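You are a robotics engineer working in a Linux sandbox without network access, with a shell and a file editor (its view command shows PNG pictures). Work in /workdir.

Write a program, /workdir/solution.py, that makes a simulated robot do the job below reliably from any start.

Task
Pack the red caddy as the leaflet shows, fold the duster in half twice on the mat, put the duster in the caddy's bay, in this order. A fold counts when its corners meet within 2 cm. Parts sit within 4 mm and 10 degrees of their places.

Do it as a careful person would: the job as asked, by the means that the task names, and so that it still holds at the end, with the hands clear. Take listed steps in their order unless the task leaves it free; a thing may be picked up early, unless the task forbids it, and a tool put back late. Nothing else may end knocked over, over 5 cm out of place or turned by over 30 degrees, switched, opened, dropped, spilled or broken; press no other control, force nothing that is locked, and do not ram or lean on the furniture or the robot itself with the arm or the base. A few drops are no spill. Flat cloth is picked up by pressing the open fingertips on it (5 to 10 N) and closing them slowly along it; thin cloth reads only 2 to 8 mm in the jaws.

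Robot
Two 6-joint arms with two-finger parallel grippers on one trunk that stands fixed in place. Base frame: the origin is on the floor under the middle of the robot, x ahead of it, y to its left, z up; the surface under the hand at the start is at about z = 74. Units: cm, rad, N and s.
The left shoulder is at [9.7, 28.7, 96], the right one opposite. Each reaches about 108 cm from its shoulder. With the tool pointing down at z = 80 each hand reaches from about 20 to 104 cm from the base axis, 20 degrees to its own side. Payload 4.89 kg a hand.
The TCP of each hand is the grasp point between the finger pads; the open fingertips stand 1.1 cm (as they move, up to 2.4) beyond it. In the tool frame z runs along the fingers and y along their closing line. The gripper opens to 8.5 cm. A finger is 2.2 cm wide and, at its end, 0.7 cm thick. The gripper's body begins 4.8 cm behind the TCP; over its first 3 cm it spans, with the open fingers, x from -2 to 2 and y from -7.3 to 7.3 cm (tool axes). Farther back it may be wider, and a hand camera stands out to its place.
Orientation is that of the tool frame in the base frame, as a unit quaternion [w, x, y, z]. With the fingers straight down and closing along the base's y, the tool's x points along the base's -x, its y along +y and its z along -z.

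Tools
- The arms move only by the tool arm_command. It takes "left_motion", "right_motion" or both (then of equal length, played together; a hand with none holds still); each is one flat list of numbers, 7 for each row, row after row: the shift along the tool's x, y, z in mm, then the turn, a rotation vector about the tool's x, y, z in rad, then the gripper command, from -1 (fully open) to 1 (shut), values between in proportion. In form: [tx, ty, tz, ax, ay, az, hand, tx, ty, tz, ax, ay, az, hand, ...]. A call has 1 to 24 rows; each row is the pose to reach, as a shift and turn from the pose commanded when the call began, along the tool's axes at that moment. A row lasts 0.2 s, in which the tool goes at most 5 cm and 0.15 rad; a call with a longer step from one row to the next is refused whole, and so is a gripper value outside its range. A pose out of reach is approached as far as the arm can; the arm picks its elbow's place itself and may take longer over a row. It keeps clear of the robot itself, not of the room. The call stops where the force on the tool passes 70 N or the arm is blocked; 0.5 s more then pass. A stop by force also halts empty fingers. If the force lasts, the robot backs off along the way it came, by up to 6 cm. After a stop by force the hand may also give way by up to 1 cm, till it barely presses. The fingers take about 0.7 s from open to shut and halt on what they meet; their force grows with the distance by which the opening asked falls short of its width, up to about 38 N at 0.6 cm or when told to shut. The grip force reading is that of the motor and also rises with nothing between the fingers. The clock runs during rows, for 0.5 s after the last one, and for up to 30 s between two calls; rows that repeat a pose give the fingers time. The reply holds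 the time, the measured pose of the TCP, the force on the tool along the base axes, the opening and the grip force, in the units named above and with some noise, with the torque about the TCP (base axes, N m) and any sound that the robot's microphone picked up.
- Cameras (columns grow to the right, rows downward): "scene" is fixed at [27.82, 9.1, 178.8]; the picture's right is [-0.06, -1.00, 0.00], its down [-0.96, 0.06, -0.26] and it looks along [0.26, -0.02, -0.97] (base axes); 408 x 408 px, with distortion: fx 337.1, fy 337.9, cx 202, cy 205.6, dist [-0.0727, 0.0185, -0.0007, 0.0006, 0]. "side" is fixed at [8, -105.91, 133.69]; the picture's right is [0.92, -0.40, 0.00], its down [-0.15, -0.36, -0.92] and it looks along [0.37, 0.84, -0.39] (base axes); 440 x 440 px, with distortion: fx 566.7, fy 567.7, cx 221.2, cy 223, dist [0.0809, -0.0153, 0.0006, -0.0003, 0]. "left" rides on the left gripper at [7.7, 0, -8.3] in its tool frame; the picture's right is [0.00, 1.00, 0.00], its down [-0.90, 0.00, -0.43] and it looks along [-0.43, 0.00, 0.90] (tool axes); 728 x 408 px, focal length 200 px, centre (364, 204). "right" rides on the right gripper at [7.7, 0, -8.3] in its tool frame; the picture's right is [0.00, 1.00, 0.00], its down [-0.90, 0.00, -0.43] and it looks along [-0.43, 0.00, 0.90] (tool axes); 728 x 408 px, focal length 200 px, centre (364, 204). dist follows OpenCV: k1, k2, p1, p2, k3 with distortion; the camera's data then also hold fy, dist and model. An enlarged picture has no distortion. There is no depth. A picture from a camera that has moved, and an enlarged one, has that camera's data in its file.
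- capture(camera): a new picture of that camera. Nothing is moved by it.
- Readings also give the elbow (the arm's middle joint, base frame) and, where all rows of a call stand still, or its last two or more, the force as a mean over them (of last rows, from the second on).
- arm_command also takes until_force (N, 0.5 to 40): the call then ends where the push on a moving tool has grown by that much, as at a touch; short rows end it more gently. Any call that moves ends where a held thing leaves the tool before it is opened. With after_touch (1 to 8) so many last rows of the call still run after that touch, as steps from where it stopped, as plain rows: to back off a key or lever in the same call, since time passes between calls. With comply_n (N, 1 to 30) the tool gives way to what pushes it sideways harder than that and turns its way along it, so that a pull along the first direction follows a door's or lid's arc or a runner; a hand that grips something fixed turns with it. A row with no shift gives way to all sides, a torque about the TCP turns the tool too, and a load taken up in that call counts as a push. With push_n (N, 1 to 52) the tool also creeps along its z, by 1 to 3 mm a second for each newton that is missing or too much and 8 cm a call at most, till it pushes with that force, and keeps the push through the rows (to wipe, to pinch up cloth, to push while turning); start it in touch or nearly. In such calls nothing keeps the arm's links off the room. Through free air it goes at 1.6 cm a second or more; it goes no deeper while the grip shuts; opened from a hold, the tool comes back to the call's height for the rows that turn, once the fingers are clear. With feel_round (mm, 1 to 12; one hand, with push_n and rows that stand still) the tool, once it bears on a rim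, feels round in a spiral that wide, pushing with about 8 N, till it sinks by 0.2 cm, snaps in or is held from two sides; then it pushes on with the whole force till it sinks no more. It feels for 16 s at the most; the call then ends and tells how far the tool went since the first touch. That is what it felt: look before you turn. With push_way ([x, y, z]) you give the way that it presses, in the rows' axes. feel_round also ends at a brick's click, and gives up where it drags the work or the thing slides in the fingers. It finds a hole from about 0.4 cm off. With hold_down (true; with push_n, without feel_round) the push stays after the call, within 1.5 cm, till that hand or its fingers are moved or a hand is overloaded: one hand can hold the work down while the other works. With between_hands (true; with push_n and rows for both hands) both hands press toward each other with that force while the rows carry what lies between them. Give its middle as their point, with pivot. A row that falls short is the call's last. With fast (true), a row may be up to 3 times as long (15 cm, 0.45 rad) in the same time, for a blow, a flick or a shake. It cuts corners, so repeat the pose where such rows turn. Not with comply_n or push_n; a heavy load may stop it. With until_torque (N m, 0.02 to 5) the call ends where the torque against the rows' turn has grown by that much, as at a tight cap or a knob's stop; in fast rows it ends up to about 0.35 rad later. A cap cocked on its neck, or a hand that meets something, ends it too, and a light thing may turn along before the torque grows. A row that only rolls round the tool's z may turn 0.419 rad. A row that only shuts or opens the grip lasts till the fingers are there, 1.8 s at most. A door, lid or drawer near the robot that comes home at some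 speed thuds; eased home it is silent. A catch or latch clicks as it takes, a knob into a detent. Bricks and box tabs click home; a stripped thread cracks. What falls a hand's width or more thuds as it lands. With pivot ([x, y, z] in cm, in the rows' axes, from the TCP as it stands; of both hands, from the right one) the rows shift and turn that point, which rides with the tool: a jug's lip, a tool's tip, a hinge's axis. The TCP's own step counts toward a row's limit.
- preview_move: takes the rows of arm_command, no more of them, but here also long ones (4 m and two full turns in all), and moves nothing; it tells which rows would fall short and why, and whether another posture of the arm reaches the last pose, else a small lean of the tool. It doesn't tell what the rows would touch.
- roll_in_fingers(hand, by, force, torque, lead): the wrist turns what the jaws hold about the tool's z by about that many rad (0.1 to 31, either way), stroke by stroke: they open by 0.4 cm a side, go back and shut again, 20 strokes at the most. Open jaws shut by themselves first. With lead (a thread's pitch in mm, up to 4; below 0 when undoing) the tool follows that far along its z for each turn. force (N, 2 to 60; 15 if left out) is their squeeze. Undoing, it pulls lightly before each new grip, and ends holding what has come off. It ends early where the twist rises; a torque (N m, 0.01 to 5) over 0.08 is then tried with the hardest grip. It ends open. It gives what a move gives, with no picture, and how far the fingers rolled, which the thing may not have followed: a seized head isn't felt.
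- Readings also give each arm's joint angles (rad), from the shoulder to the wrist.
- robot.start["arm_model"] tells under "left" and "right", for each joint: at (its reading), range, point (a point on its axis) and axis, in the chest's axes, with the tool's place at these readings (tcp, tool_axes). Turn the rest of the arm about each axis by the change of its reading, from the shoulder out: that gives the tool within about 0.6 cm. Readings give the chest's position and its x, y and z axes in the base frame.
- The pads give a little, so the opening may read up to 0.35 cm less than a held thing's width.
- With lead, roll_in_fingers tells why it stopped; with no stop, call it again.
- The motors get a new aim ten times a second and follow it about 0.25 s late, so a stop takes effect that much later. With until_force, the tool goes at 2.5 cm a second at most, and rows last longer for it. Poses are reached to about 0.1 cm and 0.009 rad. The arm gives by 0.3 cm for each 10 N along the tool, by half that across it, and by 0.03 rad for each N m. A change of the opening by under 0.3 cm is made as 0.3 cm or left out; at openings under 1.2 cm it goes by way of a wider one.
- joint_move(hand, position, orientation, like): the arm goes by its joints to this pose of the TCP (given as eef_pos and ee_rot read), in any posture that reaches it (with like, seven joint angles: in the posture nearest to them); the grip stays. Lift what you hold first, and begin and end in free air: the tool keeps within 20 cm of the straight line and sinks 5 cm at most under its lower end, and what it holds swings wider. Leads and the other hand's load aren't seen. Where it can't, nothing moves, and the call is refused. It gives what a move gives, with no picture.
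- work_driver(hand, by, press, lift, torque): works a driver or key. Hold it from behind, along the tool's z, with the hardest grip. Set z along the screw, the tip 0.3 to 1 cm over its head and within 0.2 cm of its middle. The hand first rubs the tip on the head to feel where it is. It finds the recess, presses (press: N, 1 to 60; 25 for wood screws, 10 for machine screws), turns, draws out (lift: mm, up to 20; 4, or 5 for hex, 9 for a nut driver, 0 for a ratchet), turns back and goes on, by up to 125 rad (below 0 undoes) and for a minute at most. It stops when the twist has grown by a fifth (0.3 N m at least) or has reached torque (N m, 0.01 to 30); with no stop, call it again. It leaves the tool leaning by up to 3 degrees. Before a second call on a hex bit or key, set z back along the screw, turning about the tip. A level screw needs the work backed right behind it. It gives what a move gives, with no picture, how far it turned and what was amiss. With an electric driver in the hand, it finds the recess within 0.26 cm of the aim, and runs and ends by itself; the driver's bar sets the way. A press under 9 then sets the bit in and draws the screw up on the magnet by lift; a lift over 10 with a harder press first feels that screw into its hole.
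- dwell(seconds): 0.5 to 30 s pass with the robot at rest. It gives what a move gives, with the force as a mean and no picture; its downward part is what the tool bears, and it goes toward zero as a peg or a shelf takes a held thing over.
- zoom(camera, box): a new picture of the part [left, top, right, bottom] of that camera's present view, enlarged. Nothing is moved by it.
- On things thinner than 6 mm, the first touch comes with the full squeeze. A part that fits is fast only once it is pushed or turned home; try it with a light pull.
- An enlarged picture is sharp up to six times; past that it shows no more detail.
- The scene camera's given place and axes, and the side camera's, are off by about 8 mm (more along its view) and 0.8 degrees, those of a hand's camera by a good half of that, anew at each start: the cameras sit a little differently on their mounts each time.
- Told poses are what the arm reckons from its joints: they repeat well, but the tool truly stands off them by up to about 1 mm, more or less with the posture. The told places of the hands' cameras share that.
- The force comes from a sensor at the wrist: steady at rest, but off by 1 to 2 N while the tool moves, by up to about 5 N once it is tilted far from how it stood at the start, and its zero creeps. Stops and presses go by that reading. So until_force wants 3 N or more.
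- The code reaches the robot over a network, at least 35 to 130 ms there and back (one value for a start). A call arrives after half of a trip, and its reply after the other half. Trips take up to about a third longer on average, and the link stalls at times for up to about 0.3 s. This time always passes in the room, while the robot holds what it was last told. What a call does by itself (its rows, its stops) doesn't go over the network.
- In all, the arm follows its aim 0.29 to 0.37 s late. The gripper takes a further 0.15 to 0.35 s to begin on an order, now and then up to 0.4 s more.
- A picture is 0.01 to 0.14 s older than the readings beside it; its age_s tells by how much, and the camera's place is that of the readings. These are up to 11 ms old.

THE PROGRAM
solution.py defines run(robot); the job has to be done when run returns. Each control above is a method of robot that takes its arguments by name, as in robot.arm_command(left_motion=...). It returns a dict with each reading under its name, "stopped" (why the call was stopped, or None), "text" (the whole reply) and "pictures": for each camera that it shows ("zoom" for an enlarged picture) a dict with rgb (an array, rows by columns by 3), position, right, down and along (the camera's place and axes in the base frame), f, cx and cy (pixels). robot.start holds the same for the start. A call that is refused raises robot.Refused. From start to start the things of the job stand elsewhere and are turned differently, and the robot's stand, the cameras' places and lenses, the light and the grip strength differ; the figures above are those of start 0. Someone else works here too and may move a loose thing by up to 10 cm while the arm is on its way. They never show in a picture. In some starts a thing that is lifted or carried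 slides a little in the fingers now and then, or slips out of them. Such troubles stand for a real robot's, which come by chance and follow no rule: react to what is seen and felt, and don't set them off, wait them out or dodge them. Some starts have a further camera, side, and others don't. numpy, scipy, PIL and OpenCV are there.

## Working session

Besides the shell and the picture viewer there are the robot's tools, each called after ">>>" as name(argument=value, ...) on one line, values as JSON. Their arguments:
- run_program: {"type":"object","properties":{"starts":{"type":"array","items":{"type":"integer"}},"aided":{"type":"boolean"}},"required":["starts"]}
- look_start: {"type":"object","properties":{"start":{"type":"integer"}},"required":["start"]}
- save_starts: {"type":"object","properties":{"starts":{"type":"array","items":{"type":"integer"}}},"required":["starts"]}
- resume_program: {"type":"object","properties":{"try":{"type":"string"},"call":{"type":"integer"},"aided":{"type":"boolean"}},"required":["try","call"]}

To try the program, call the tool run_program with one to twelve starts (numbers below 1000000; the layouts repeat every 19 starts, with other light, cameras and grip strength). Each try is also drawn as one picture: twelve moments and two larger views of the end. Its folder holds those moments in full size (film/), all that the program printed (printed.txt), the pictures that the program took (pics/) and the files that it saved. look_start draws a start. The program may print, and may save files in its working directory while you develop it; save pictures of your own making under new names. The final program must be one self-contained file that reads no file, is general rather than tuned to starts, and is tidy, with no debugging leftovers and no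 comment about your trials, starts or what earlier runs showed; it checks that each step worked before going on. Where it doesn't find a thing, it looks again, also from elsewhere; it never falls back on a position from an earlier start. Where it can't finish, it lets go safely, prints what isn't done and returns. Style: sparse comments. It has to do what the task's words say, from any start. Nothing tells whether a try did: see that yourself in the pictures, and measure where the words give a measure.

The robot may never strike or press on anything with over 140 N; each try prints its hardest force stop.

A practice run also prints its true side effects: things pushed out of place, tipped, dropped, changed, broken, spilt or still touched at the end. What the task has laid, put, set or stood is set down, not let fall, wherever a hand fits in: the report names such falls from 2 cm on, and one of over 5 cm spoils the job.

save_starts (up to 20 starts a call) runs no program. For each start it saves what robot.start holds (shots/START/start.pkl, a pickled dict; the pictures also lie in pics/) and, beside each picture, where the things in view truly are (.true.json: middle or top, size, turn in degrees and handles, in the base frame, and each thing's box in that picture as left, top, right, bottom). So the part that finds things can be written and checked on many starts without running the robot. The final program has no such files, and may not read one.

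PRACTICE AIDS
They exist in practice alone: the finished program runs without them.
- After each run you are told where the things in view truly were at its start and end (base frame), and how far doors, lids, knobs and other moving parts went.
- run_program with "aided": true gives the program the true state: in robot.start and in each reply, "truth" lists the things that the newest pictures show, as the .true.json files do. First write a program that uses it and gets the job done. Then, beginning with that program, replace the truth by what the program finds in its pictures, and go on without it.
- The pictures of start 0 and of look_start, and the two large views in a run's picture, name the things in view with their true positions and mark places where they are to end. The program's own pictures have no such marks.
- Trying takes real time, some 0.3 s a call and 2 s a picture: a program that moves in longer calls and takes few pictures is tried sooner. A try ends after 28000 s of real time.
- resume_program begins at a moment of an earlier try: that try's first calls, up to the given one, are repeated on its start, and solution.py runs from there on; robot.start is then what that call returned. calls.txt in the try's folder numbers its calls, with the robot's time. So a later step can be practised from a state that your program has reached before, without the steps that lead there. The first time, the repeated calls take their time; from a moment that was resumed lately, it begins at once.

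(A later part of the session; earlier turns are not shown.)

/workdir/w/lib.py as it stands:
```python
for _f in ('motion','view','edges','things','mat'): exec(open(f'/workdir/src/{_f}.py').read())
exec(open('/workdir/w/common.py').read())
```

```bash
cd /workdir; cat src/cloth.py src/job.py
```

```text
DUSTER_SIDE = 27.6


def yellow(rgb):
    hsv = cv2.cvtColor(cv2.GaussianBlur(rgb, (0, 0), 0.8), cv2.COLOR_RGB2HSV)
    return ((hsv[..., 0] > 16) & (hsv[..., 0] < 38) & (hsv[..., 1] > 70)).astype(np.uint8)


class Outline:
    """The duster's silhouette, counter-clockwise in even steps."""
    STEP = 0.25

    def __init__(self, points):
        area = cv2.contourArea(points.astype(np.float32), oriented=True)
        points = gaussian_filter1d(points if area > 0 else points[::-1], 1.0, axis=0, mode='wrap')
        closed = np.vstack([points, points[:1]])
        run = np.r_[0, np.linalg.norm(np.diff(closed, axis=0), axis=1).cumsum()]
        steps = np.arange(0, run[-1], self.STEP)
        self.points = np.stack([np.interp(steps, run, closed[:, i]) for i in (0, 1)], 1)
        moments = cv2.moments(self.points.astype(np.float32))
        self.area, self.centre = abs(area), np.array([moments['m10'], moments['m01']]) / moments['m00']

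    def point(self, k, onward=0.0):
        return self.points[(k + np.round(np.divide(onward, self.STEP)).astype(int)) % len(self.points)]

    def corner(self, k, span=4.0):
        """Inner angle and inward bisector at point k."""
        ahead, behind = self.point(k, span) - self.point(k, 0.5), self.point(k, -span) - self.point(k, -0.5)
        first = np.arctan2(ahead[..., 1], ahead[..., 0])
        angle = (np.arctan2(behind[..., 1], behind[..., 0]) - first) % (2 * np.pi)
        return angle, first + angle / 2

    def tips(self, bluntest=2.6):
        index = np.arange(len(self.points))
        bulge = np.linalg.norm(self.points - (self.point(index, 2.0) + self.point(index, -2.0)) / 2, axis=1)
        bulge[self.corner(index, 2.0)[0] > np.pi] = 0
        peaks = index[(bulge == maximum_filter1d(bulge, 21, mode='wrap')) & (bulge > 0)]
        return [k for k in peaks if self.corner(k)[0] < bluntest]

    def straight(self, k, way, tolerance=0.8):
        """How far the outline runs straight on from point k."""
        for length in np.arange(3, 45, 0.5):
            run = self.point(k, way * np.arange(1, length, 0.5)) - self.point(k, way * 1.0)
            chord = unit(run[-1])
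            if np.abs(run @ [-chord[1], chord[0]]).max() > tolerance:
                break
        return length - 1

    def sides(self, yaw):
        """Corners of the quadrangle that fits the straight parts: far left, near left, near right, far right."""
        centre, _, angle = cv2.minAreaRect(self.points.astype(np.float32))
        pose = np.array([*centre, yaw + wrap(np.radians(angle) - yaw, np.pi / 2)])
        flat = local(pose, self.points)
        half, lines = np.abs(flat).max(0), []
        for axis, sign in ((0, 1), (1, 1), (0, -1), (1, -1)):
            on = flat[(sign * flat[:, axis] > 0.3 * half[axis]) & (np.abs(flat[:, 1 - axis]) < 0.7 * half[1 - axis])]
            slope, offset = theilslopes(on[:, axis], on[:, 1 - axis], method='joint')[:2]
            lines.append([*np.roll([1, -slope], axis), offset])
        pairs = np.stack([lines, np.roll(lines, -1, 0)], 1)
        return place(pose, np.linalg.solve(pairs[..., :2], pairs[..., 2:])[..., 0])

    def leaves(self, origin, way):
        """Where a ray from inside leaves the silhouette."""
        offset = self.points - origin
        near = np.abs(offset @ [-way[1], way[0]]) < 0.8
        return origin + way * np.median((offset[near] @ way)[offset[near] @ way > 0])


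class Spot:
    """A tip of the duster, with the bearing from it into the cloth."""

    def __init__(self, point, inward, ways=None):
        self.point, self.inward, self.ways = np.array(point, float), float(inward), ways


# Ways to pinch a tip: turn of the closing line from the tip's bisector, opening, and how far inside.
ALONG, ACROSS, WIDE = (0.0, 3.2, 1.1), (np.pi / 2, 3.4, 1.1), (0.0, 5.5, 2.2)
INSIDE, RIDGE = (0.0, 5.0, 4.2), (np.pi / 2, 5.5, 1.3)


class Duster:
    def __init__(self, job):
        self.job, self.rig = job, job.rig
        self.arms = self.rig.left, self.rig.right

    def park(self):
        legs = {}
        for arm in self.arms:
            spot = place(self.job.mat, [-8, arm.side * 38, 99])
            level = tool_down(bearing(arm.rot[:, 1]) - np.pi / 2)
            high = at(arm.pos, max(arm.pos[2], 90))
            legs[arm] = [dict(pos=high), dict(pos=high + (spot - high) * [0.2, 0.6, 0.6]), dict(pos=spot, rot=level)]
        if self.rig.together(legs):  #DBG
            log('PARK', self.rig.reply['stopped'], self.rig.reply['text'][-500:])  #DBG

    def outline(self, view, height=0.7):
        blobs = cv2.findContours(yellow(view.rgb), cv2.RETR_EXTERNAL, cv2.CHAIN_APPROX_NONE)[0]
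        return Outline(view.on_level(max(blobs, key=cv2.contourArea)[:, 0], TABLE + height)[:, :2])

    def look(self):
        self.park()
        return self.outline(self.job.scene.close_up(place(self.job.mat, block((0, 0), (22, 22), TABLE, TABLE))))

    def tip(self, arm):
        return arm.pos + arm.rot[:, 2] * tip_length(0)

    def pinch_rot(self, arm, point, closing, away=None, swing=0.0):
        """Tool axes that close along this bearing, with the camera toward `away` if the wrist allows."""
        def cost(rot):
            roll = arm.roll(at(point, 77), rot)
            toward = 0 if away is None else rot[:2, 0] @ unit(away)
            return 10 * max(0, abs(roll) - 2.7, abs(roll - swing) - 2.6) + 0.2 * abs(roll) - toward
        return min((tool_down(closing + side * np.pi / 2) for side in (1, -1)), key=cost)

    def pinch(self, arm, spot, away=None, swing=0.0, lean=0.0, lift=2.5):
        for angle, width, inset in spot.ways or (ALONG, ACROSS, WIDE):
            point = spot.point + inset * heading(spot.inward)[:2]
            rot = self.pinch_rot(arm, point, spot.inward + angle, away, swing)
            if lean:
                rot = turn(np.cross(UP, at(unit(away), 0)) * lean) @ rot
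            level = TABLE + MAT_TOP * (outside(local(self.job.mat, point), MAT_SIZE) < 1)
            base = at(point, level + 1.1 * abs(rot[2, 0])) - rot[:, 2] * tip_length(width)
            near = norm(self.tip(arm)[:2] - point) < 4
            arm.follow(dict(pos=base + UP * (3.5 if near else 9), rot=rot, width=width), dict(pos=base + 1.4 * UP, step=3))
            arm.move(base - 0.7 * UP, step=0.3, until_force=3)
            zt = arm.pos[2] - base[2]  #DBG
            pressed = arm.pos - 0.3 * UP
            arm.follow(dict(pos=pressed), dict(pos=pressed - rot[:, 2] * (tip_length(0) - tip_length(width)), width=0, count=2))
            f = arm.read('contact_force')[2]  #DBG
            arm.move(arm.pos + lift * UP, step=1.3)
            log(f'   pinch {arm.name} way {angle:.1f} {width} {inset} zt {zt:.2f} F {f:.0f} w {arm.opening} {self.job.rel(arm)} t {self.rig.reply["clock"]}')  #DBG
            if arm.opening > 0.125:
                return True
        return False

    def release(self, arms, width=3.0):
        self.rig.together({arm: [dict(width=width), dict(pos=arm.pos + 6 * UP, step=2)] for arm in arms})

    def pinch_two(self, spots):
        mat = self.job.mat

        def cost(order):
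            facing = bearing(order[0].point - order[1].point) - np.pi / 2
            poses = [(at(s.point, 77), tool_down(facing - arm.side * np.pi / 2)) for arm, s in zip(self.arms, order)]
            return (abs(wrap(facing - mat[2])) + 0.2 * max(0, 4 - self.rig.clearance(*poses))
                    + sum(max(0, 1 - arm.slack(*pose)) for arm, pose in zip(self.arms, poses)))

        order = min((spots, spots[::-1]), key=cost)
        apart = order[0].point - order[1].point
        swing = wrap(mat[2] - bearing(apart) + np.pi / 2)
        first, second = sorted(self.arms, key=lambda arm: spots.index(order[self.arms.index(arm)]))
        if not self.pinch(first, spots[0], away=first.side * apart, swing=swing):
            return None
        upright = {first: first.rot}
        lean = np.clip((26 - norm(apart)) / 20, 0, 0.75)
        if lean > 0.05:
            rot = turn(np.cross(UP, at(first.side * unit(apart), 0)) * lean) @ first.rot
            first.move(self.tip(first) - rot[:, 2] * tip_length(0), rot)
        if not self.pinch(second, spots[1], away=second.side * apart, swing=swing):
            first.move(first.pos - 1.8 * UP, step=1)
            return self.release([first])
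        upright[second] = second.rot
        return upright

    def lay_by_two(self, spots, centre, length=DUSTER_SIDE, flip=False, back=0.0):
        mat = self.job.mat
        upright = self.pinch_two(spots)
        if not upright:
            return
        left, right = (self.tip(arm)[:2] for arm in self.arms)
        middle, gap, facing = (left + right) / 2, norm(left - right), bearing(left - right) - np.pi / 2
        way = -1 if ((centre - middle) @ heading(facing)[:2] > 0) != flip else 1
        swing = wrap(mat[2] - facing)
        top = length + 2

        def stage(xy, height, gap, share=1.0, tilt=0.0, **pace):
            side = heading(facing + swing * share + np.pi / 2) * gap / 2
            return {arm: dict(**arm.leaning(at(xy, TABLE + MAT_TOP + height) + arm.side * side,
                                            turn(unit(side) * way * tilt) @ turn(UP * swing * share) @ upright[arm]), **pace) for arm in self.arms}

        def go(stages, **options):
            return self.rig.together({arm: [s[arm] for s in stages] for arm in self.arms}, **options)

        def along(s):
            return place(mat, [way * s, 0])

        gap = max(gap, 21)
        lifted = middle + 0.7 * (centre - middle)
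        stages = [stage(lifted, 0.7 * top, gap, 0, step=3), stage(lifted, top, gap, 0, step=3)]
        stages += [stage(lifted + (along(-17) - lifted) * t, top, gap, t) for t in np.linspace(0, 1, 2 + int(abs(swing) / 0.3))[1:]]
        go(stages + stages[-1:] * 2)
        self.job.show('   hang')  #DBG
        go([stage(along(-17), top, 37, step=0.4)], until_force=3)
        gap = norm(self.tip(self.arms[0]) - self.tip(self.arms[1]))
        self.job.show(f'   taut {gap:.1f} {[a.read("contact_force").tolist() for a in self.arms]} {[a.opening for a in self.arms]}')  #DBG
        diagonal = gap > 30
        gap = 32 if diagonal else gap - 0.8
        go([stage(along(-17), top, gap)])
        go([stage(along(-17 + s), top + 2, gap, step=14) for s in (-4, -4, 6, 6, -4, -4, 6, 6, 0, 0, 0, 0, 0)], fast=True)
        self.job.show('   shaken')  #DBG
        go([stage(along(s), h, gap, step=step, tilt=t) for s, h, step, t in
            (((-12, 17, 3, 0), (4, 5, 3, 0), (9, 2.5, 2, 0), (8.5, 0.7, 1, 0)) if diagonal else
             ((-14, top - 4, 2.5, 0), (7, 7, 3, -back / 2), (12.5, 2.5, 2, -back), (12 - 2 * back, 0.7 + back, 1, -back)))])
        self.job.show(f'   down way {way} {[(a.name, self.tip(a).round(1).tolist(), self.job.rel(a)) for a in self.arms]}')  #DBG
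        self.release(self.arms)
        self.job.show('   let go')  #DBG
        self.way = way

    def lay_by_one(self, spot, centre):
        mat = self.job.mat
        arm = self.rig.left if local(mat, spot.point)[1] > -5 else self.rig.right
        spot.ways = WIDE, ACROSS
        if not self.pinch(arm, spot):
            return
        start, end = place(mat, [10, arm.side * 24]), place(mat, [-9, -arm.side * 13])
        way, rot = unit(end - start), arm.rot
        legs = [dict(**arm.leaning(at(centre, 92), rot), step=3)]
        legs += [dict(**arm.leaning(at(xy, TABLE + MAT_TOP + h), rot), step=step, count=count) for xy, h, step, count in
                 ((start, 39, 4, 1), (start, 39, 4, 3), (start + 7 * way, 32, 2.5, 1), (end - 8 * way, 7, 3, 1), (end + way, 3, 2, 1), (end, 0.8, 1, 1))]
        arm.follow(*legs)
        self.release([arm])

    def aim(self, arm, edge, inward, across, inset, lean=0.0, swing=0.0, width=5.6):
        """Pose of the open fingers at a point of the duster's edge, closing along that edge or across it."""
        out = -heading(inward)
        rot = self.pinch_rot(arm, edge, inward + (0 if across else np.pi / 2), out[:2], swing)
        rot = turn(np.cross(UP, out) * lean) @ rot
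        reach = inset if across else inset + 1.1 * np.cos(lean)
        tip = at(edge, TABLE + MAT_TOP + 1.1 * abs(rot[2, 0])) - out * reach
        return dict(pos=tip - rot[:, 2] * tip_length(width), rot=rot, width=width)

    def touch(self, aims, high=8.0):
        self.rig.together({arm: [{**aim, 'pos': aim['pos'] + high * UP}, dict(pos=aim['pos'] + 1.6 * UP, step=3)]
                           for arm, aim in aims.items()})
        for arm, aim in aims.items():
            arm.move(aim['pos'] - 0.7 * UP, step=0.3, until_force=3)
            log(f'   touch {arm.name} zt {arm.pos[2] - aim["pos"][2]:.2f}')  #DBG

    def gather(self, shifts, press=0.3, count=4):
        legs = {}
        for arm, shift in shifts.items():
            pressed = arm.pos - press * UP
            shut = pressed - arm.rot[:, 2] * (tip_length(0) - tip_length(arm.width)) + shift
            legs[arm] = [dict(pos=pressed), dict(pos=shut, width=0, count=count)]
        self.rig.together(legs)
        log('   gather', [(a.name, a.opening, a.read('contact_force')[2]) for a in shifts], self.rig.reply['clock'])  #DBG

    def lay_doubled(self, arms, goal, way, level, swing=0.0, drop=11.5, run=5.0, tilt=0.7, shake=0.0):
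        """Lifts the held ridge until both halves hang, and draws them out flat behind it; the middle ends at goal."""
        tips = {arm: self.tip(arm)[:2] for arm in arms}
        middle, rots = np.mean(list(tips.values()), axis=0), {arm: arm.rot for arm in arms}
        over = np.cross(UP, at(way, 0))

        def stage(xy, height, share=1.0, tilted=0.0, step=1.5):
            spin = turn(UP * swing * share)
            return {arm: dict(**arm.leaning(at(xy, level + height) + spin @ at(tips[arm] - middle, 0),
                                            turn(over * tilted * tilt) @ spin @ rots[arm], 1.0), step=step) for arm in arms}

        def go(stages, **options):
            self.rig.together({arm: [s[arm] for s in stages] for arm in arms}, **options)

        end = goal + (drop / 2 - 1) * way
        start = end - (drop + run) * way
        go([stage(middle, drop + 5, 0)] + [stage(middle + (start - middle) * t, drop + 5, t, step=2.5) for t in (0.5, 1, 1, 1)])
        self.job.show('   lifted')  #DBG
        if shake:
            go([stage(start + s * shake * way, drop + 5 + h, step=14) for s, h in
                ((-1, 3), (1, 0), (-1, 3), (1, 0), (-1, 3), (1, 0), (0, 6), (0, 6), (0, 0), (0, 0), (0, 6), (0, 6), (0, 0), (0, 0), (0, 0), (0, 0))], fast=True)
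            self.job.show('   shaken')  #DBG
        go([stage(start, drop + 1.5), stage((start + end) / 2, drop / 2 + 1.2, tilted=0.4), stage(end, 1.6, tilted=1)])
        self.job.show(f'   laid {[a.opening for a in arms]}')  #DBG
        self.rig.together({arm: [dict(width=2.4), dict(pos=arm.pos - 4 * arm.rot[:, 2], step=1.5),
                                 dict(pos=arm.pos - 4 * arm.rot[:, 2] + 5 * UP)] for arm in arms})


class Job:
    def __init__(self, robot):
        self.rig = Rig(robot)
        self.scene, self.hand_camera = Camera(self.rig, 'scene'), Camera(self.rig, 'right', self.rig.right)
        self.caddy = self.mat = None
        self.packer = Packer(self)

    def stand_aside(self, arm):
        arm.follow(dict(pos=at(arm.pos, max(arm.pos[2], 104))), dict(pos=[36, arm.side * 60, 106], rot=tool_down(0)))

    def sightings(self):
        """Pictures of the table, the cheapest first."""
        if self.caddy is not None:
            self.packer.look_from_above(self.caddy, 28)
        yield self.hand_camera.whole()
        yield self.scene.whole()
        self.stand_aside(self.rig.right)
        yield self.scene.whole()
        for spot in ((55, -30), (75, -30), (60, 0)):
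            self.rig.right.move([*spot, 108], tool_down(0), hold=1)
            yield self.hand_camera.whole()

    def find_caddy(self):
        for view in self.sightings():
            caddy = spot_caddy(view)
            if caddy is None:
                continue
            self.packer.look_from_above(caddy, 28, caddy[2])
            self.caddy = spot_caddy(self.hand_camera.whole())
            if self.caddy is not None:
                return
        raise Failed('the caddy was not found')

    def find_mat(self):
        for aside in (28, 0, -28):
            self.packer.look_from_above(place(self.caddy, (0, aside)), 32, width=0.0)
            self.mat = spot_mat(self.hand_camera.whole(), self.caddy)
            if self.mat is not None:
                return
        raise Failed('the mat was not found')

    def pack_caddy(self):
        self.find_caddy()
        home = self.caddy
        self.packer.slide_caddy(self.packer.nearest_workplace())
        self.packer.calibrate()
        self.find_mat()
        log('mat', self.mat, 'home', home)  #DBG
        self.packer.pack_all()
        self.packer.slide_caddy(home)

    def truth(self):  #DBG
        return {t['name']: t for t in self.rig.reply.get('truth', [])}  #DBG

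    def note(self, tag, part):  #DBG
        t = self.truth().get(part.name)  #DBG
        log(part.name[:8], tag, 't', self.rig.reply['clock'], 'w', self.rig.right.opening, f'lean {tilt(self.rig.right.rot):.2f}', part.pos.round(2), *([(t['centre'] - part.pos).round(2), t['yaw'], t['tilt']] if t else []))  #DBG


def run(robot):
    job = Job(robot)
    try:
        job.stand_aside(job.rig.left)
        job.pack_caddy()
    except Failed as trouble:
        print(f'Not done: {trouble}.')
```

```bash
cd /workdir; cat w/tile.py; python3 w/tile.py w/a.png 2 1 runs/033_start7/pics/{111,114,116,118,120,122}_zoom.png; cat src/explib3.py src/explib4.py src/explib5.py src/exp13.py src/exp14.py
```

```text
import sys,cv2,numpy as np
out=sys.argv[1]; cols=int(sys.argv[2]); scale=float(sys.argv[3]); fs=sys.argv[4:]
ims=[cv2.imread(f) for f in fs]
ims=[cv2.resize(i,None,fx=scale,fy=scale,interpolation=cv2.INTER_CUBIC if scale>1 else cv2.INTER_AREA) for i in ims]
H=max(i.shape[0] for i in ims);W=max(i.shape[1] for i in ims)
rows=(len(ims)+cols-1)//cols
c=np.zeros((rows*H,cols*W,3),np.uint8)
import os
for k,i in enumerate(ims):
    cv2.putText(i,os.path.basename(fs[k])[:-4],(3,14),0,0.45,(255,0,255),1)
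    c[k//cols*H:k//cols*H+i.shape[0],k%cols*W:k%cols*W+i.shape[1]]=i
cv2.imwrite(out,c)

LAY={0:(47.7,-23.9),1:(46.4,-39.9),2:(41.3,-32.4),3:(61.4,-34.9),5:(51.6,-28.7),6:(61.7,-38.9),7:(52.9,-28.5),8:(51.2,-34.3),10:(57.1,-28.9),11:(50.9,-23.4),13:(67.9,-38.5),14:(57.9,-23.5),15:(67.9,-33.5),16:(52.7,-28.8),17:(61.9,-35.5),18:(62.3,-28.6)}
def layout(x):
    b=np.array(x.truth()["caddy's bay"]['top'][:2]); return min(LAY,key=lambda k:norm(b-LAY[k]))
def flatten(x,d,areas,need=700,**kw):
    v=x.scene.close_up(place(x.mat,block((4,12),(24,34),74,76))); x.scene.fix=calibrate_on_mat([v.picture],x.mat)
    o=d.outline(View(v.picture,x.scene.fix))
    x.show('begin')
    k=int(np.argmin(local(x.mat,o.points)[:,1]+0.0*local(x.mat,o.points)[:,0]))
    d.lay_by_one(Spot(o.point(k),bearing(o.centre-o.point(k))),o.centre)
    last=None
    for r in range(8):
        o=d.look(); x.show(f'round {r} area {o.area:.0f}'); areas.append(round(o.area))
        if o.area>need: return o
        if r==7: return None
        found={}; c=x.corners()
        for k in o.tips():
            i,dist,z=x.nearest(o.point(k)); ang,inw=o.corner(k,3.0)
            stacked=np.sort(np.linalg.norm(c[:,:2]-o.point(k),axis=1))[1]<2.5
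            if dist<1.3: found[i]=(abs(np.degrees(ang)-90)/20+(z-74.6)+2*stacked,Spot(o.point(k),inw,(INSIDE,WIDE) if stacked else None),k)
        log('  exposed',{i:round(float(f[0]),1) for i,f in found.items()})
        pairs=[(found[i][0]+found[j][0]+8*((i-j)%2==0)+2*({i,j}==last),i,j) for i in found for j in found if i<j and norm(found[i][1].point-found[j][1].point)>7]
        if pairs:
            _,i,j=min(pairs); last={i,j}; log('  pair',i,j); areas.append(f'{i}{j}')
            d.lay_by_two([found[i][1],found[j][1]],o.centre,**kw)
        else:
            if found:
                k=min(found.values(),key=lambda f:f[0])[2]; way=max((1,-1),key=lambda w:o.straight(k,w)); k+=way*int(min(o.straight(k,way),12)/o.STEP)
            else: k=min(o.tips(3.0),key=lambda k:o.corner(k)[0])
            log('  single',o.point(k)); areas.append('s')
            d.lay_by_one(Spot(o.point(k),o.corner(k,2.5)[1]),o.centre)
def spread(x):
    c=x.corners(); D=np.linalg.norm(c[:,None]-c,axis=2); return np.sort(D[np.triu_indices(4,1)]).round(1).tolist()

def fold1(x,d,o,sign=1):
    L,R=x.L,x.R; q=o.sides(x.mat[2]); c=x.corners()
    pts=[(q[0]+q[1])/2,(q[2]+q[3])/2]; mid=(pts[0]+pts[1])/2; u=unit(pts[0]-pts[1])
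    swing=wrap(x.mat[2]+np.pi/4-bearing(u))
    d.touch({a:d.aim(a,o.leaves(mid,u*a.side),bearing(-u*a.side),False,0.2,swing=swing) for a in (L,R)})
    d.gather({L:0,R:0},count=6)
    way=sign*heading(x.mat[2]-np.pi/4)[:2]
    upper=[i for i in range(4) if (c[i,:2]-mid)@heading(bearing(way)-swing)[:2]<0]
    d.lay_doubled([L,R],x.mat[:2],way,74.5,swing,drop=11.5)
    c=x.corners(); pairs=[(i,min((j for j in range(4) if j not in upper),key=lambda j:norm(c[i]-c[j]))) for i in upper]
    return way,pairs
def nudge(x,a,p,shift,rot,press=0.12):
    a.follow(dict(pos=at(a.pos,max(a.pos[2],82))),dict(pos=at(p,82),rot=rot,width=0),dict(pos=at(p,78.8),step=2.5))
    a.move(at(p,76.4),step=0.3,until_force=3)
    z=a.pos[2]-press
    a.follow(dict(pos=at(p,z)),dict(pos=at(p+shift,z),step=0.5),dict(count=2)); x.show(f'   slid F {a.read("contact_force")}')
    a.follow(dict(pos=at(p+shift,82),step=1.5))
def away(x,a,d):
    a.follow(dict(pos=at(a.pos,max(a.pos[2],88))),dict(pos=place(x.mat,[-8,a.side*38,99])))

def fold2(x,d,o,w,draw=1.3,back=True,cams=None,lean=0.35,sway=-1,shift=0.0,inset=0.3,width=5.6):
    L,R=x.L,x.R
    q=o.sides(bearing(w)); mid=q.mean(0); w=unit(q[0]+q[3]-q[1]-q[2]); side=unit(q[0]+q[1]-q[2]-q[3])
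    H,C=(R,L) if w@heading(x.mat[2]+np.pi/2)[:2]>0 else (L,R)
    swing=0.0; way=side*np.sign(side@heading(x.mat[2]-np.pi/2)[:2])
    mid=mid+shift*heading(bearing(way)-swing)[:2]
    hem,crease=o.leaves(mid,-w),o.leaves(mid,w); print('width',round(norm(hem-crease),2),'len',round(norm(q[0]+q[1]-q[2]-q[3])/2,2))
    d.touch({C:d.aim(C,crease,bearing(-w),False,0.3,lean,swing,width),H:d.aim(H,hem,bearing(w),False,-1.0,0.0,swing,width)})
    x.show(f'touched {x.rig.clearance((L.pos,L.rot),(R.pos,R.rot)):.1f}')
    p0=H.pos-0.1*UP
    H.follow(dict(pos=p0),dict(pos=p0+at(1.7*w,0),step=0.5)); x.show(f'pushed {H.read("contact_force")}')
    aim=d.aim(H,hem,bearing(w),False,0.7,lean,swing,width)
    H.move(aim['pos']+0.08*UP,aim['rot'],count=4); x.show(f'rocked {H.read("contact_force")}')
    H.pos=H.pos+0*UP
    d.gather({H:0,C:0},press=0.25,count=6); x.show(f'gathered {H.opening} {C.opening}')
    cams[H].whole()
    d.lay_doubled([L,R],x.mat[:2],way,74.5,swing)
    return way

def transfer(x,d,o,way,high=4.2):
    R=x.R
    q=o.sides(bearing(way)); mid=q.mean(0); w=unit(q[0]+q[3]-q[1]-q[2]); crease=o.leaves(mid,w)
    t=x.truth()["caddy's bay"]; yaw=np.radians(t['yaw']); bay=np.array(t['top'][:2]); swing=wrap(yaw-bearing(w)); e=heading(yaw)[:2]
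    d.touch({R:d.aim(R,crease,bearing(-w),True,2.3,0.06,swing,6.0)}); d.gather({R:at(-w*2.6,0)},count=7); x.show(f'carry {R.opening}')
    p0,r0=d.tip(R)[:2],R.rot; p3=bay-6*e; p1,p2=p0+6*w,p3-8*e
    def leg(xy,h,a,tilt=0): return dict(**R.leaning(at(xy,74.5+h),turn(np.cross(UP,at(e,0))*tilt)@turn(UP*a)@r0),step=1.5)
    legs=[leg(p0+w,1.5,0)]
    for s in np.linspace(0,1,9)[1:]:
        p=(1-s)**3*p0+3*s*(1-s)**2*p1+3*s*s*(1-s)*p2+s**3*p3
        legs.append(leg(p,min(high,1.5+s*5),swing*s))
    R.follow(*legs); x.show('at rim'); x.side.close_up(block(bay,(16,16),74,80))
    R.follow(leg(bay,high,swing),leg(bay+4*e,high-1,swing)); x.show('over'); x.side.close_up(block(bay,(16,16),74,80))
    R.follow(leg(bay+7*e,1.5,swing),leg(bay+5*e,0.6,swing)); x.show('down'); x.side.close_up(block(bay,(16,16),74,80))
    R.follow(dict(width=3.0),dict(pos=R.pos+5*UP,step=1.5))
    R.follow(dict(pos=at(R.pos,92)),dict(pos=place(x.mat,[-14,-55,99]),rot=tool_down(0))); x.show('bay')
    x.scene.close_up(block(t['top'],(14,14),74,76))


def run(robot):
    x=J(robot); d=Duster(x); L,R=x.L,x.R; L.width=R.width=0
    cams={a:Camera(x.rig,a.name,a) for a in (L,R)}
    x.side=Camera(x.rig,'side')
    v=x.scene.close_up(place(x.mat,block((0,0),(22,22),74,76))); x.scene.fix=calibrate_on_mat([v.picture],x.mat)
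    def show(t): print(t,x.corners().tolist(),spread(x),L.opening,R.opening)
    x.show=show
    def pic(): cams[R].close_up(block(d.tip(R),(2.5,2.5),d.tip(R)[2]-1,d.tip(R)[2]+3))
    w=unit((d.tip(L)-d.tip(R))[:2])
    R.follow(dict(pos=R.pos+0.35*UP),dict(width=2.2),dict(count=2)); show('open'); pic()
    R.follow(dict(pos=R.pos-at(1.0*w,0),step=0.4),dict(count=1)); show('back'); pic()
    R.follow(dict(width=0)); show('shut'); pic()
    way=np.array([-w[1],w[0]]); way*=np.sign(way@heading(x.mat[2]-np.pi/2)[:2])
    d.lay_doubled([L,R],x.mat[:2],way,74.5,0)
    o=d.look(); show(f'fold2 {o.area:.0f}')
    transfer(x,d,o,way)

import pickle
def run(robot):
    rig=Rig(robot); a=rig.right; cam=Camera(rig,'right',a); scene=Camera(rig,'scene')
    state={}; records=[]
    def truth():
        for t in rig.reply['truth']:
            if 'centre' in t and t['name']!='duster': state[t['name']]=t
            if t['name']=='duster': state['duster']=dict(t,yaw=0,tilt=0)
        return state
    def pose(name): t=truth()[name]; return np.r_[t['centre'][:2],np.radians(t['yaw']+90)]
    last={}; truth()
    m=[t for t in robot.start['truth'] if t['name']=='mat'][0]; mat=np.r_[m['top'][:2],np.radians(m['yaw']+90)]
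    def note(tag,part=None):
        T=truth(); moved=[(n,t['centre'],t['yaw'],t['tilt']) for n,t in T.items() if n in last and norm(np.array(t['centre'])-last[n])>0.25 and (part is None or n!=part.name)]
        last.update({n:np.array(t['centre']) for n,t in T.items()})
        p,r=a.measured(); t=T[part.name] if part else None
        log(tag,rig.reply['clock'],(rig.reply['stopped'] or '')[:70],'w',a.opening,*([(r.T@(t['centre']-p)).round(2).tolist(),t['centre'],t['yaw'],t['tilt']] if part else []),'MOVED' if moved else '',*moved)
    def shot(tag,part,points,camera=cam):
        v=camera.close_up(points) if points is not None else camera.whole()
        records.append((tag,part and part.name,dict(truth()),a.measured(),a.opening,cam.fix.copy())); pickle.dump(records,open('records.pkl','wb')); return v
    rig.together({b:[dict(pos=at(b.pos,106)),dict(pos=[34,b.side*62,106],rot=tool_down(0))] for b in (rig.left,a)}); note('park')
    shot('scene',None,None,scene); truth()
    caddy=pose('breakdown caddy')
    shot('scenemat',None,place(mat,block((0,0),(24,28),74,76)),scene)
    foam=lambda: place(caddy,block((9,0),(10,10.5),75,77))
    pics=[]
    for yaw in (1.4,-1.4,0):
        R=tool_down(caddy[2]+yaw)
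        a.move(a.within_reach(place(caddy,[9,0,91])-3*heading(caddy[2]+yaw),R),R,hold=1)
        pics.append(shot('calib',None,foam()).picture)
    caddy,cam.fix,q=calibrate_on_pockets(pics,caddy); log('caddy',caddy,pose('breakdown caddy'),cam.fix,q)
    a.move(place(mat,[0,0,98]),tool_down(mat[2]),hold=1); shot('survey',None,None)
    def obstacles(part):
        out=[(pose('breakdown caddy'),CADDY_SIZE,76.6),(np.r_[place(mat,[33,-5]),mat[2]],(20,60),100)]
        for p in PARTS:
            t=truth()[p.name]
            if p is not part: out.append((pose(p.name),p.size if t['tilt']<20 else (p.height,),t['foot_top_z'][1]))
        return out
    for part in PARTS:
      log('==',part.name)
      for attempt in range(4):
        dy=0 if part.closing==1 else -np.pi/2; wide=min(8.5,part.width+3); reach=tip_length(part.width)
        for look in range(3):
            t=truth()[part.name]; c=np.array(t['centre']); foot=t['foot_top_z'][0]
            yaw=pose(part.name)[2] if len(part.size)==2 else mat[2]; R=tool_down(mat[2]+wrap(yaw-mat[2],np.pi)+dy)
            hover=at(c,t['foot_top_z'][1]+4)
            a.follow(dict(pos=at(a.pos,max(a.pos[2],90))),dict(pos=at(c,90),rot=R,width=wide),dict(pos=hover),dict(count=1)); note('hover',part)
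            shot('hover',part,block(c,(6,6),foot,foot+part.height)); note('looked',part)
            if norm(np.array(truth()[part.name]['centre'])-c)<0.5: break
            shot('lost',part,None)
        if t['tilt']>10:
            shot('lying',part,None); break
        zg=foot+part.grip_height+reach
        a.move(at(c,zg),step=1.0,until_force=5); note('down',part)
        shot('down',part,block(c,(6,6),foot,foot+part.height))
        if rig.reply['stopped'] or norm(np.array(truth()[part.name]['centre'])-c)>0.5: continue
        a.move(width=0); note('shut',part)
        goal=place(caddy,[*part.pocket,0]); R2=tool_down(caddy[2]+dy); obs=obstacles(part)
        cloud=np.vstack([hand_points(part.width),block((0,0),(2.5,2.5) if part.width>3.7 or part.height>3 else (4,1.4),reach+part.grip_height,reach+part.grip_height-part.height)])
        def route(z,off):
            d=heading(mat[2]); return [at(c,z),at(c,z)-off*d,at(goal,z)-off*d,at(goal,z)]
        def free(way):
            ps=np.vstack([np.linspace(p,q,int(norm(p-q))+2) for p,q in zip(way,way[1:])])
            return room_left(ps[:,None]+cloud@R2.T,obs)
        way=next((w for w in (route(77.6+reach+part.grip_height+h,off) for h in (0,1.5,3,6,9) for off in (0,2,4,6,8)) if free(w)>0.5),route(92,0))
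        log('route',(way[1]-c).round(1))
        stop=a.move(way[0],step=1.5,hold=1); note('lifted',part); shot('lifted',part,a.pos+block((0,0),(4.5,4.5),-5,4))
        if not stop:
            stop=a.follow(dict(pos=way[1],step=2.2),dict(pos=way[2],rot=R2,step=2.2),dict(pos=way[3],step=2.2),dict(count=1)); note('carried',part)
            shot('carried',part,a.pos+block((0,0),(4.5,4.5),-5,4)); shot('foam',part,foam())
        if stop or abs(a.opening-part.width)>0.45:
            a.move(width=wide,hold=2); note('opened',part); shot('dropped',part,None); continue
        p,r=a.measured(); off=np.array(truth()[part.name]['centre'])-p; zs=75.4+part.height/2-off[2]
        a.move(at(goal,zs+1.45),step=1.5,hold=1); note('above',part)
        a.move(at(goal,zs-0.3),step=0.25,until_force=4); note(f'touch {a.pos[2]-zs:.2f}',part)
        if a.pos[2]-zs>0.6:
            a.move(count=3,push_n=8,feel_round=4); note(f'felt {a.pos[2]-zs:.2f}',part)
        a.move(width=part.width+0.9); a.move(at(a.pos,max(a.pos[2]+6,75.4+part.height+5)),hold=1); note('left',part)
        shot('left',part,foam())
        t=truth()[part.name]
        if abs(t['centre'][2]-75.4-part.height/2)<0.2 and norm(t['centre'][:2]-goal[:2])<0.5: break
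    a.follow(dict(pos=at(a.pos,92)),dict(pos=a.within_reach(place(caddy,[9,0,93]),tool_down(caddy[2])),rot=tool_down(caddy[2]),width=8.5),dict(count=1)); shot('end',None,foam()); note('end')
```

View /workdir/w/a.png

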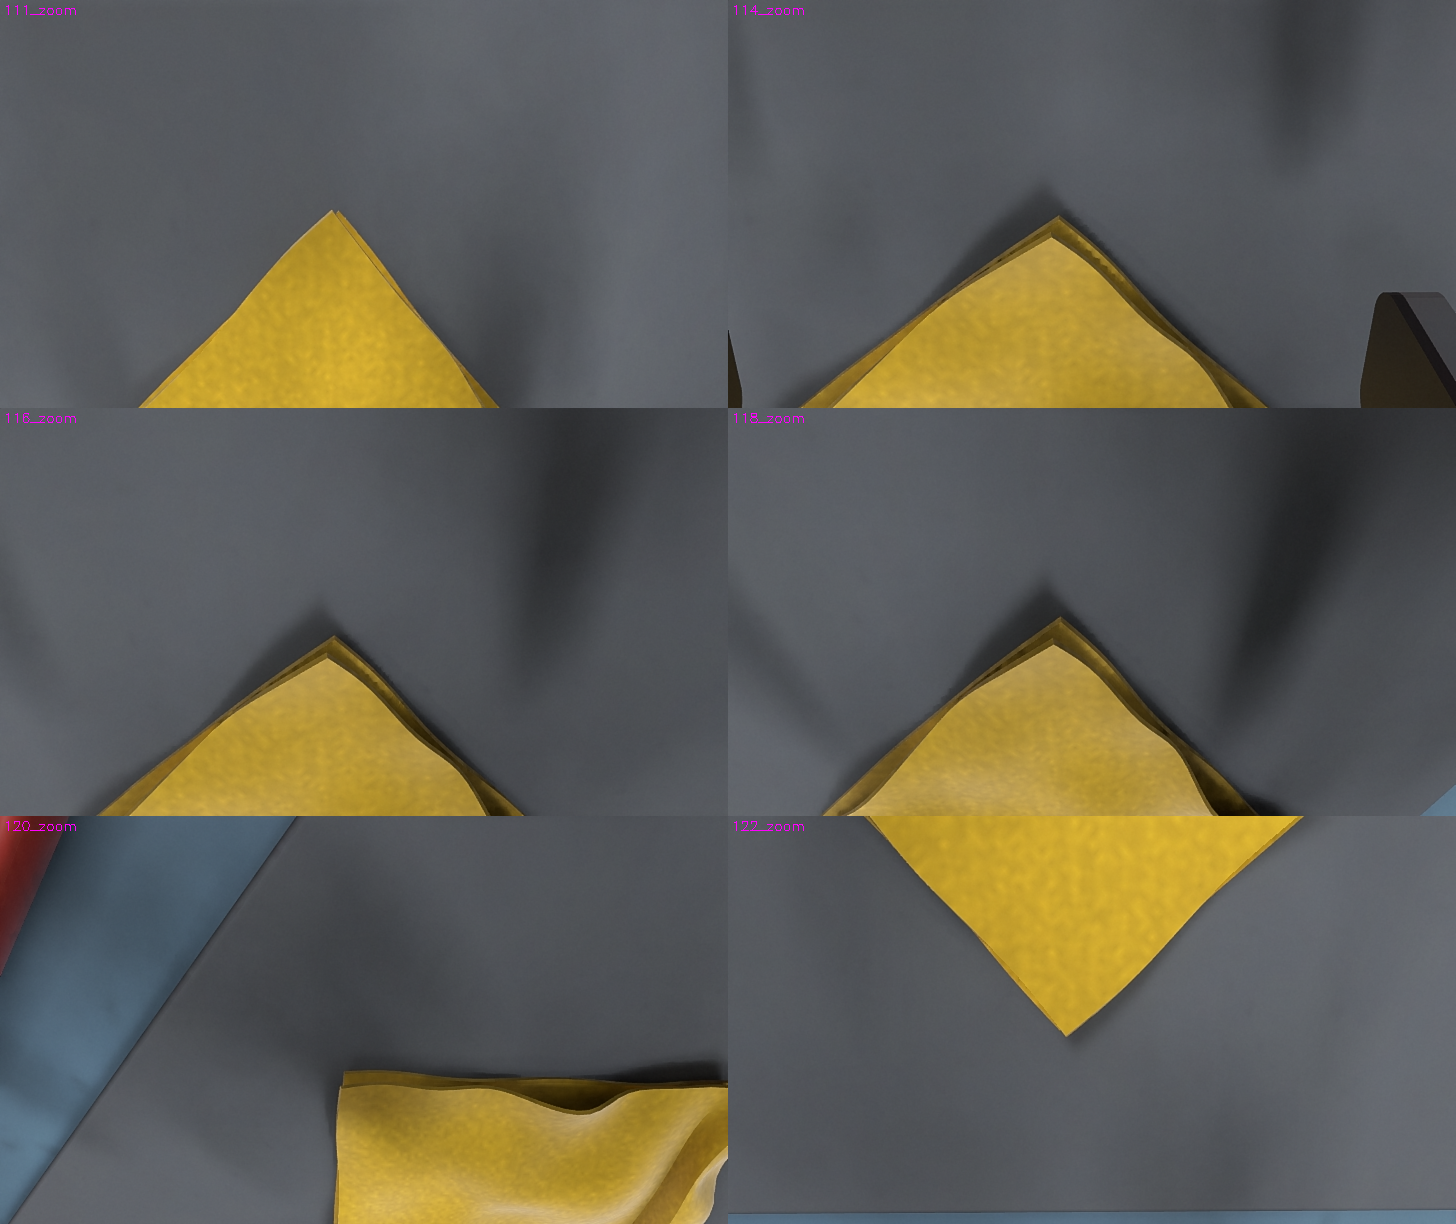

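```bash
cd /workdir; cat w/build.sh; cat src/mat.py; sed -n 1,40p src/things.py; cat runs/033_start7/log.txt; cat w/rounds.py
```

```text
cd /workdir; cat src/motion.py src/view.py src/edges.py src/things.py src/mat.py src/pack.py src/cloth.py src/job.py "$@" > solution.py; python -c "import solution"


def blueness(rgb):
    rgb = rgb.astype(np.float32) + 8
    return (rgb[..., 2] - rgb[..., 0]) / (rgb[..., 2] + rgb[..., 0])


def spot_mat(view, caddy):
    """The mat's place: a rectangle near the caddy that is greyer than the blue top around it."""
    blue, points = top_view(view, blueness(view.rgb) + 2, caddy, 70, TABLE)
    light = top_view(view, view.tones.mean(2), caddy, 70, TABLE)[0]
    from_caddy = outside(local(caddy, points), CADDY_SIZE)
    beside = (from_caddy > 2) & (from_caddy < 10) & (blue > 2.05)
    if beside.sum() < 50:
        return None
    greyer = np.percentile(blue[beside], 70) - blue
    alike = np.abs(light - np.median(light[beside])) < 0.3
    top, grey = np.float32(alike & (np.abs(greyer) < 0.07)), np.float32(alike & (greyer > 0.07) & (greyer < 0.28))
    steps = np.stack(np.meshgrid(*[np.arange(-28, 28.1, 0.5)] * 2, indexing='ij'), -1)
    found = []
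    for yaw in caddy[2] + np.arange(-0.3, 0.31, 0.05):
        away = outside(local([0, 0, yaw], steps), MAT_SIZE)
        outer, inner = (away > 0) & (away < 2), (away < 0) & (away > -3)
        score = (cv2.filter2D(top, -1, np.float32(outer / outer.sum() - inner / inner.sum()))
                 + cv2.filter2D(grey, -1, np.float32(inner / inner.sum()))) * (from_caddy > 14)
        found.append((score.max(), [*points.reshape(-1, 2)[score.argmax()], yaw]))
    score, mat = max(found)
    log('   mat', score)  #DBG
    return fit_mat(view, np.array(mat)) if score > 0.8 else None


def mat_edges(view, mat, search):
    """Per side of the mat: its outward normal, the height of the edge seen, and pixels on that edge."""
    blue = cv2.GaussianBlur(blueness(view.rgb), (0, 0), 0.8)
    pitch = 0.45 * norm(view.origin - at(mat, TABLE)) / view.focal[0]
    steps = np.arange(-search - 17 * pitch, search + 17 * pitch, pitch)
    found = []
    for axis, sign in ((0, 1), (0, -1), (1, 1), (1, -1)):
        out = np.eye(2)[axis] * sign
        z = TABLE + (0 if local(mat, view.origin) @ out > MAT_SIZE[axis] / 2 else MAT_TOP)
        lines = np.zeros((40, len(steps), 3)) + [0, 0, z]
        lines[..., axis] = sign * (MAT_SIZE[axis] / 2 + steps)
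        lines[..., 1 - axis] = np.linspace(-0.46, 0.46, 40)[:, None] * MAT_SIZE[1 - axis]
        pixels = view.project(place(mat, lines))
        profile = sample(blue, pixels)
        rise = np.where(in_picture(view, pixels[:, 8:]) & in_picture(view, pixels[:, :-8]) & (profile[:, :-8] > -0.08),
                        profile[:, 8:] - profile[:, :-8], 0)[:, 12:-12]
        points = []
        for row, k in enumerate(rise.argmax(1) + 16):
            inner, outer = profile[row, k - 10:k - 5].mean(), profile[row, k + 6:k + 11].mean()
            if 0.06 < outer - inner < 0.3 and inner > -0.08 and rise[row].max() > 0.04:
                share = np.clip((outer - profile[row, k - 5:k + 6]) / (outer - inner), 0, 1).sum()
                points.append([np.interp(k - 5.5 + share, np.arange(len(steps)), pixels[row, :, i]) for i in (0, 1)])
        if len(points) > 5:
            found.append((out, z, np.array(points)))
    return found


def mat_misfit(view, mat, edges):
    return np.concatenate([local(mat, view.on_level(pixels, z)) @ out - np.abs(out) @ MAT_SIZE / 2
                           for out, z, pixels in edges])


def fit_mat(view, mat):
    for search in (3.0, 1.0, 0.4):
        edges = mat_edges(view, mat, search)
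        if len(edges) < 3:
            return None
        mat = least_squares(lambda x: mat_misfit(view, x, edges), mat, loss='cauchy', f_scale=search / 6).x
    return mat


def calibrate_on_mat(pictures, mat):
    fix = np.zeros(6)
    for search in (3.5, 1.2, 0.4):
        edges = [mat_edges(View(p, fix), mat, search) for p in pictures]
        if sum(map(len, edges)) < 3:
            return None

        def misfit(x):
            return np.concatenate([mat_misfit(View(p, x), mat, e) for p, e in zip(pictures, edges) if e]
                                  + [0.07 * x / FIX_SPREAD])
        fix = least_squares(misfit, fix, loss='cauchy', f_scale=search / 4).x
    return fix


# Heights over the table, and places in the caddy's frame: x toward its far end, y to its left.
TABLE, MAT_TOP, POCKET_FLOOR, FOAM_TOP, RIM_TOP, BAY_FLOOR = 74.0, 0.5, 1.4, 2.35, 2.6, 0.3
MAT_SIZE, CADDY_SIZE, BAY_SIZE, BAY_PLACE = (33.0, 36.0), (36.0, 20.0), (18.0, 19.2), (-8.6, 0.0)
FOAM_SIZE, FOAM_PLACE = (16.8, 19.2), (9.2, 0.0)

CHROMA = np.array([[2, -1, -1], [0, 3 ** 0.5, -3 ** 0.5]], np.float32) / 6 ** 0.5
RED, ORANGE, LEMON, GREEN, TEAL, BLUE = (heading(np.radians(hue))[:2] @ CHROMA for hue in (0, 21, 56, 132, 185, 217))
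WHITE = np.ones(3) / 3 ** 0.5
FOOT, TOP = (True, False), (False, True)


class Part:
    def __init__(self, name, colour, size, height, pocket, grip_height, prisms=None, cap=None):
        self.name, self.colour, self.size, self.height = name, colour, size, height
        self.pocket, self.grip_height, self.cap = np.array(pocket), grip_height, cap
        self.model = np.vstack(prisms or [prism(section(size), 0, height, colour)])
        self.model[:, 2] -= height / 2
        self.round, self.extent = len(size) == 1, np.array([size[0], size[-1], height])
        self.period = np.pi / 2 if size[0] == size[-1] else np.pi
        self.pos = self.rot = None

    def half_height(self, rot):
        return np.abs(rot[2]) @ self.extent / 2 if not self.round else (
            abs(rot[2, 2]) * self.height + norm(rot[2, :2]) * self.size[0]) / 2

    def attitudes(self, fallen):
        """Ways to rest on a flat top: the part's axes, the height of its middle, and the turn after which it looks alike."""
        if not fallen:
            return [(np.eye(3), self.height / 2, 0 if self.round else self.period)]
        return [(turn(np.eye(3)[1 - k] * np.pi / 2), self.size[k] / 2, 2 * np.pi) for k in range(len(set(self.size)))]


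PARTS = [
    Part('bulb carton', TEAL, (3.6, 3.6), 5.6, (14.6, -6.2), 3.0),
    Part('brake fluid bottle', WHITE, (2.8, 4.4), 7.8, (14.6, 0.0), 3.4,
         [prism(rectangle(2.1, 3.7), 0.35, 5.85, WHITE, rounding=0.35), prism(ring(1.95, 16), 6.2, 7.6, BLUE, caps=FOOT),
          prism(ring(1.8, 16), 7.8, 7.8, BLUE, caps=TOP)], cap=BLUE),
    Part('chain lube can', ORANGE, (3.5,), 9.8, (14.6, 6.2), 4.6,
slid t 237.0 [[74.4, 8.3, 74.6], [73.8, 7.3, 74.9], [54.8, -10.6, 75.6], [54.8, -11.3, 74.9]] 0.49 [1.0, 1.2, 26.1, 26.6, 27.2, 27.7]
exec(open('/workdir/w/lib.py').read()); exec(open('/workdir/src/cloth.py').read())
import re
def rounds(pat):
    out=[]
    for d in sorted(glob.glob(pat)):
        try: L=open(d+'/log.txt').read().splitlines()
        except: continue
        s=int(d.split('start')[1])%19
        T={t['name']:t for t in json.load(open(glob.glob(f'shots/{s}/pics/*scene*.true.json')[0]))['things']}
        mat=np.r_[T['mat']['top'][:2],np.radians(T['mat']['yaw']+90)]
        fs=[f for f in sorted(glob.glob(d+'/pics/*zoom.png')) if cv2.imread(f).shape[:2]==(408,408)]
        if not fs: continue
        fix=calibrate_on_mat([load(fs[0])],mat)
        if fix is None: continue
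        for l,f in zip([l for l in L if l.startswith('round')],fs[1:]):
            m=re.search(r'(\[\[[-\d., \[\]]*\]\]) ([\d.]+)$',l)
            if m:
                v=View(load(f),fix); out.append(dict(run=d[5:],r=int(l.split()[1]),c=np.array(eval(m.group(1))),open=float(m.group(2)),v=v,o=Duster.outline(None,v),mat=mat,file=f))
    return out
def pic(r,n=260,half=21):
    cen=r['o'].centre; g=np.stack(np.meshgrid(np.linspace(half,-half,n),np.linspace(half,-half,n)),-1)[...,::-1]+cen
    im=sample(r['v'].rgb,r['v'].project(np.concatenate([g,np.full(g.shape[:2]+(1,),74.7)],-1)))[...,::-1].copy()
    px=lambda q:tuple(((half-(np.array(q[1::-1])-cen[::-1]))*n/2/half).astype(int).tolist())
    for i,q in enumerate(r['c']): cv2.circle(im,px(q),3,(255,0,0) if i%2 else (0,0,255),-1)
    cv2.putText(im,r['run'][1:].replace('_start',':')+f" r{r['r']} {r['o'].area:.0f}",(2,12),0,0.4,(255,255,255),1); return im,px
def sheet(ims,cols):
    ims=ims+[ims[0]*0]*(-len(ims)%cols); cv2.imwrite('/workdir/w/a.png',np.vstack([np.hstack(ims[i:i+cols]) for i in range(0,len(ims),cols)]))
if __name__=='__main__':
    R=rounds('runs/016_start*'); print(len(R)); sheet([pic(r,210)[0] for r in R[:42]],7)
```

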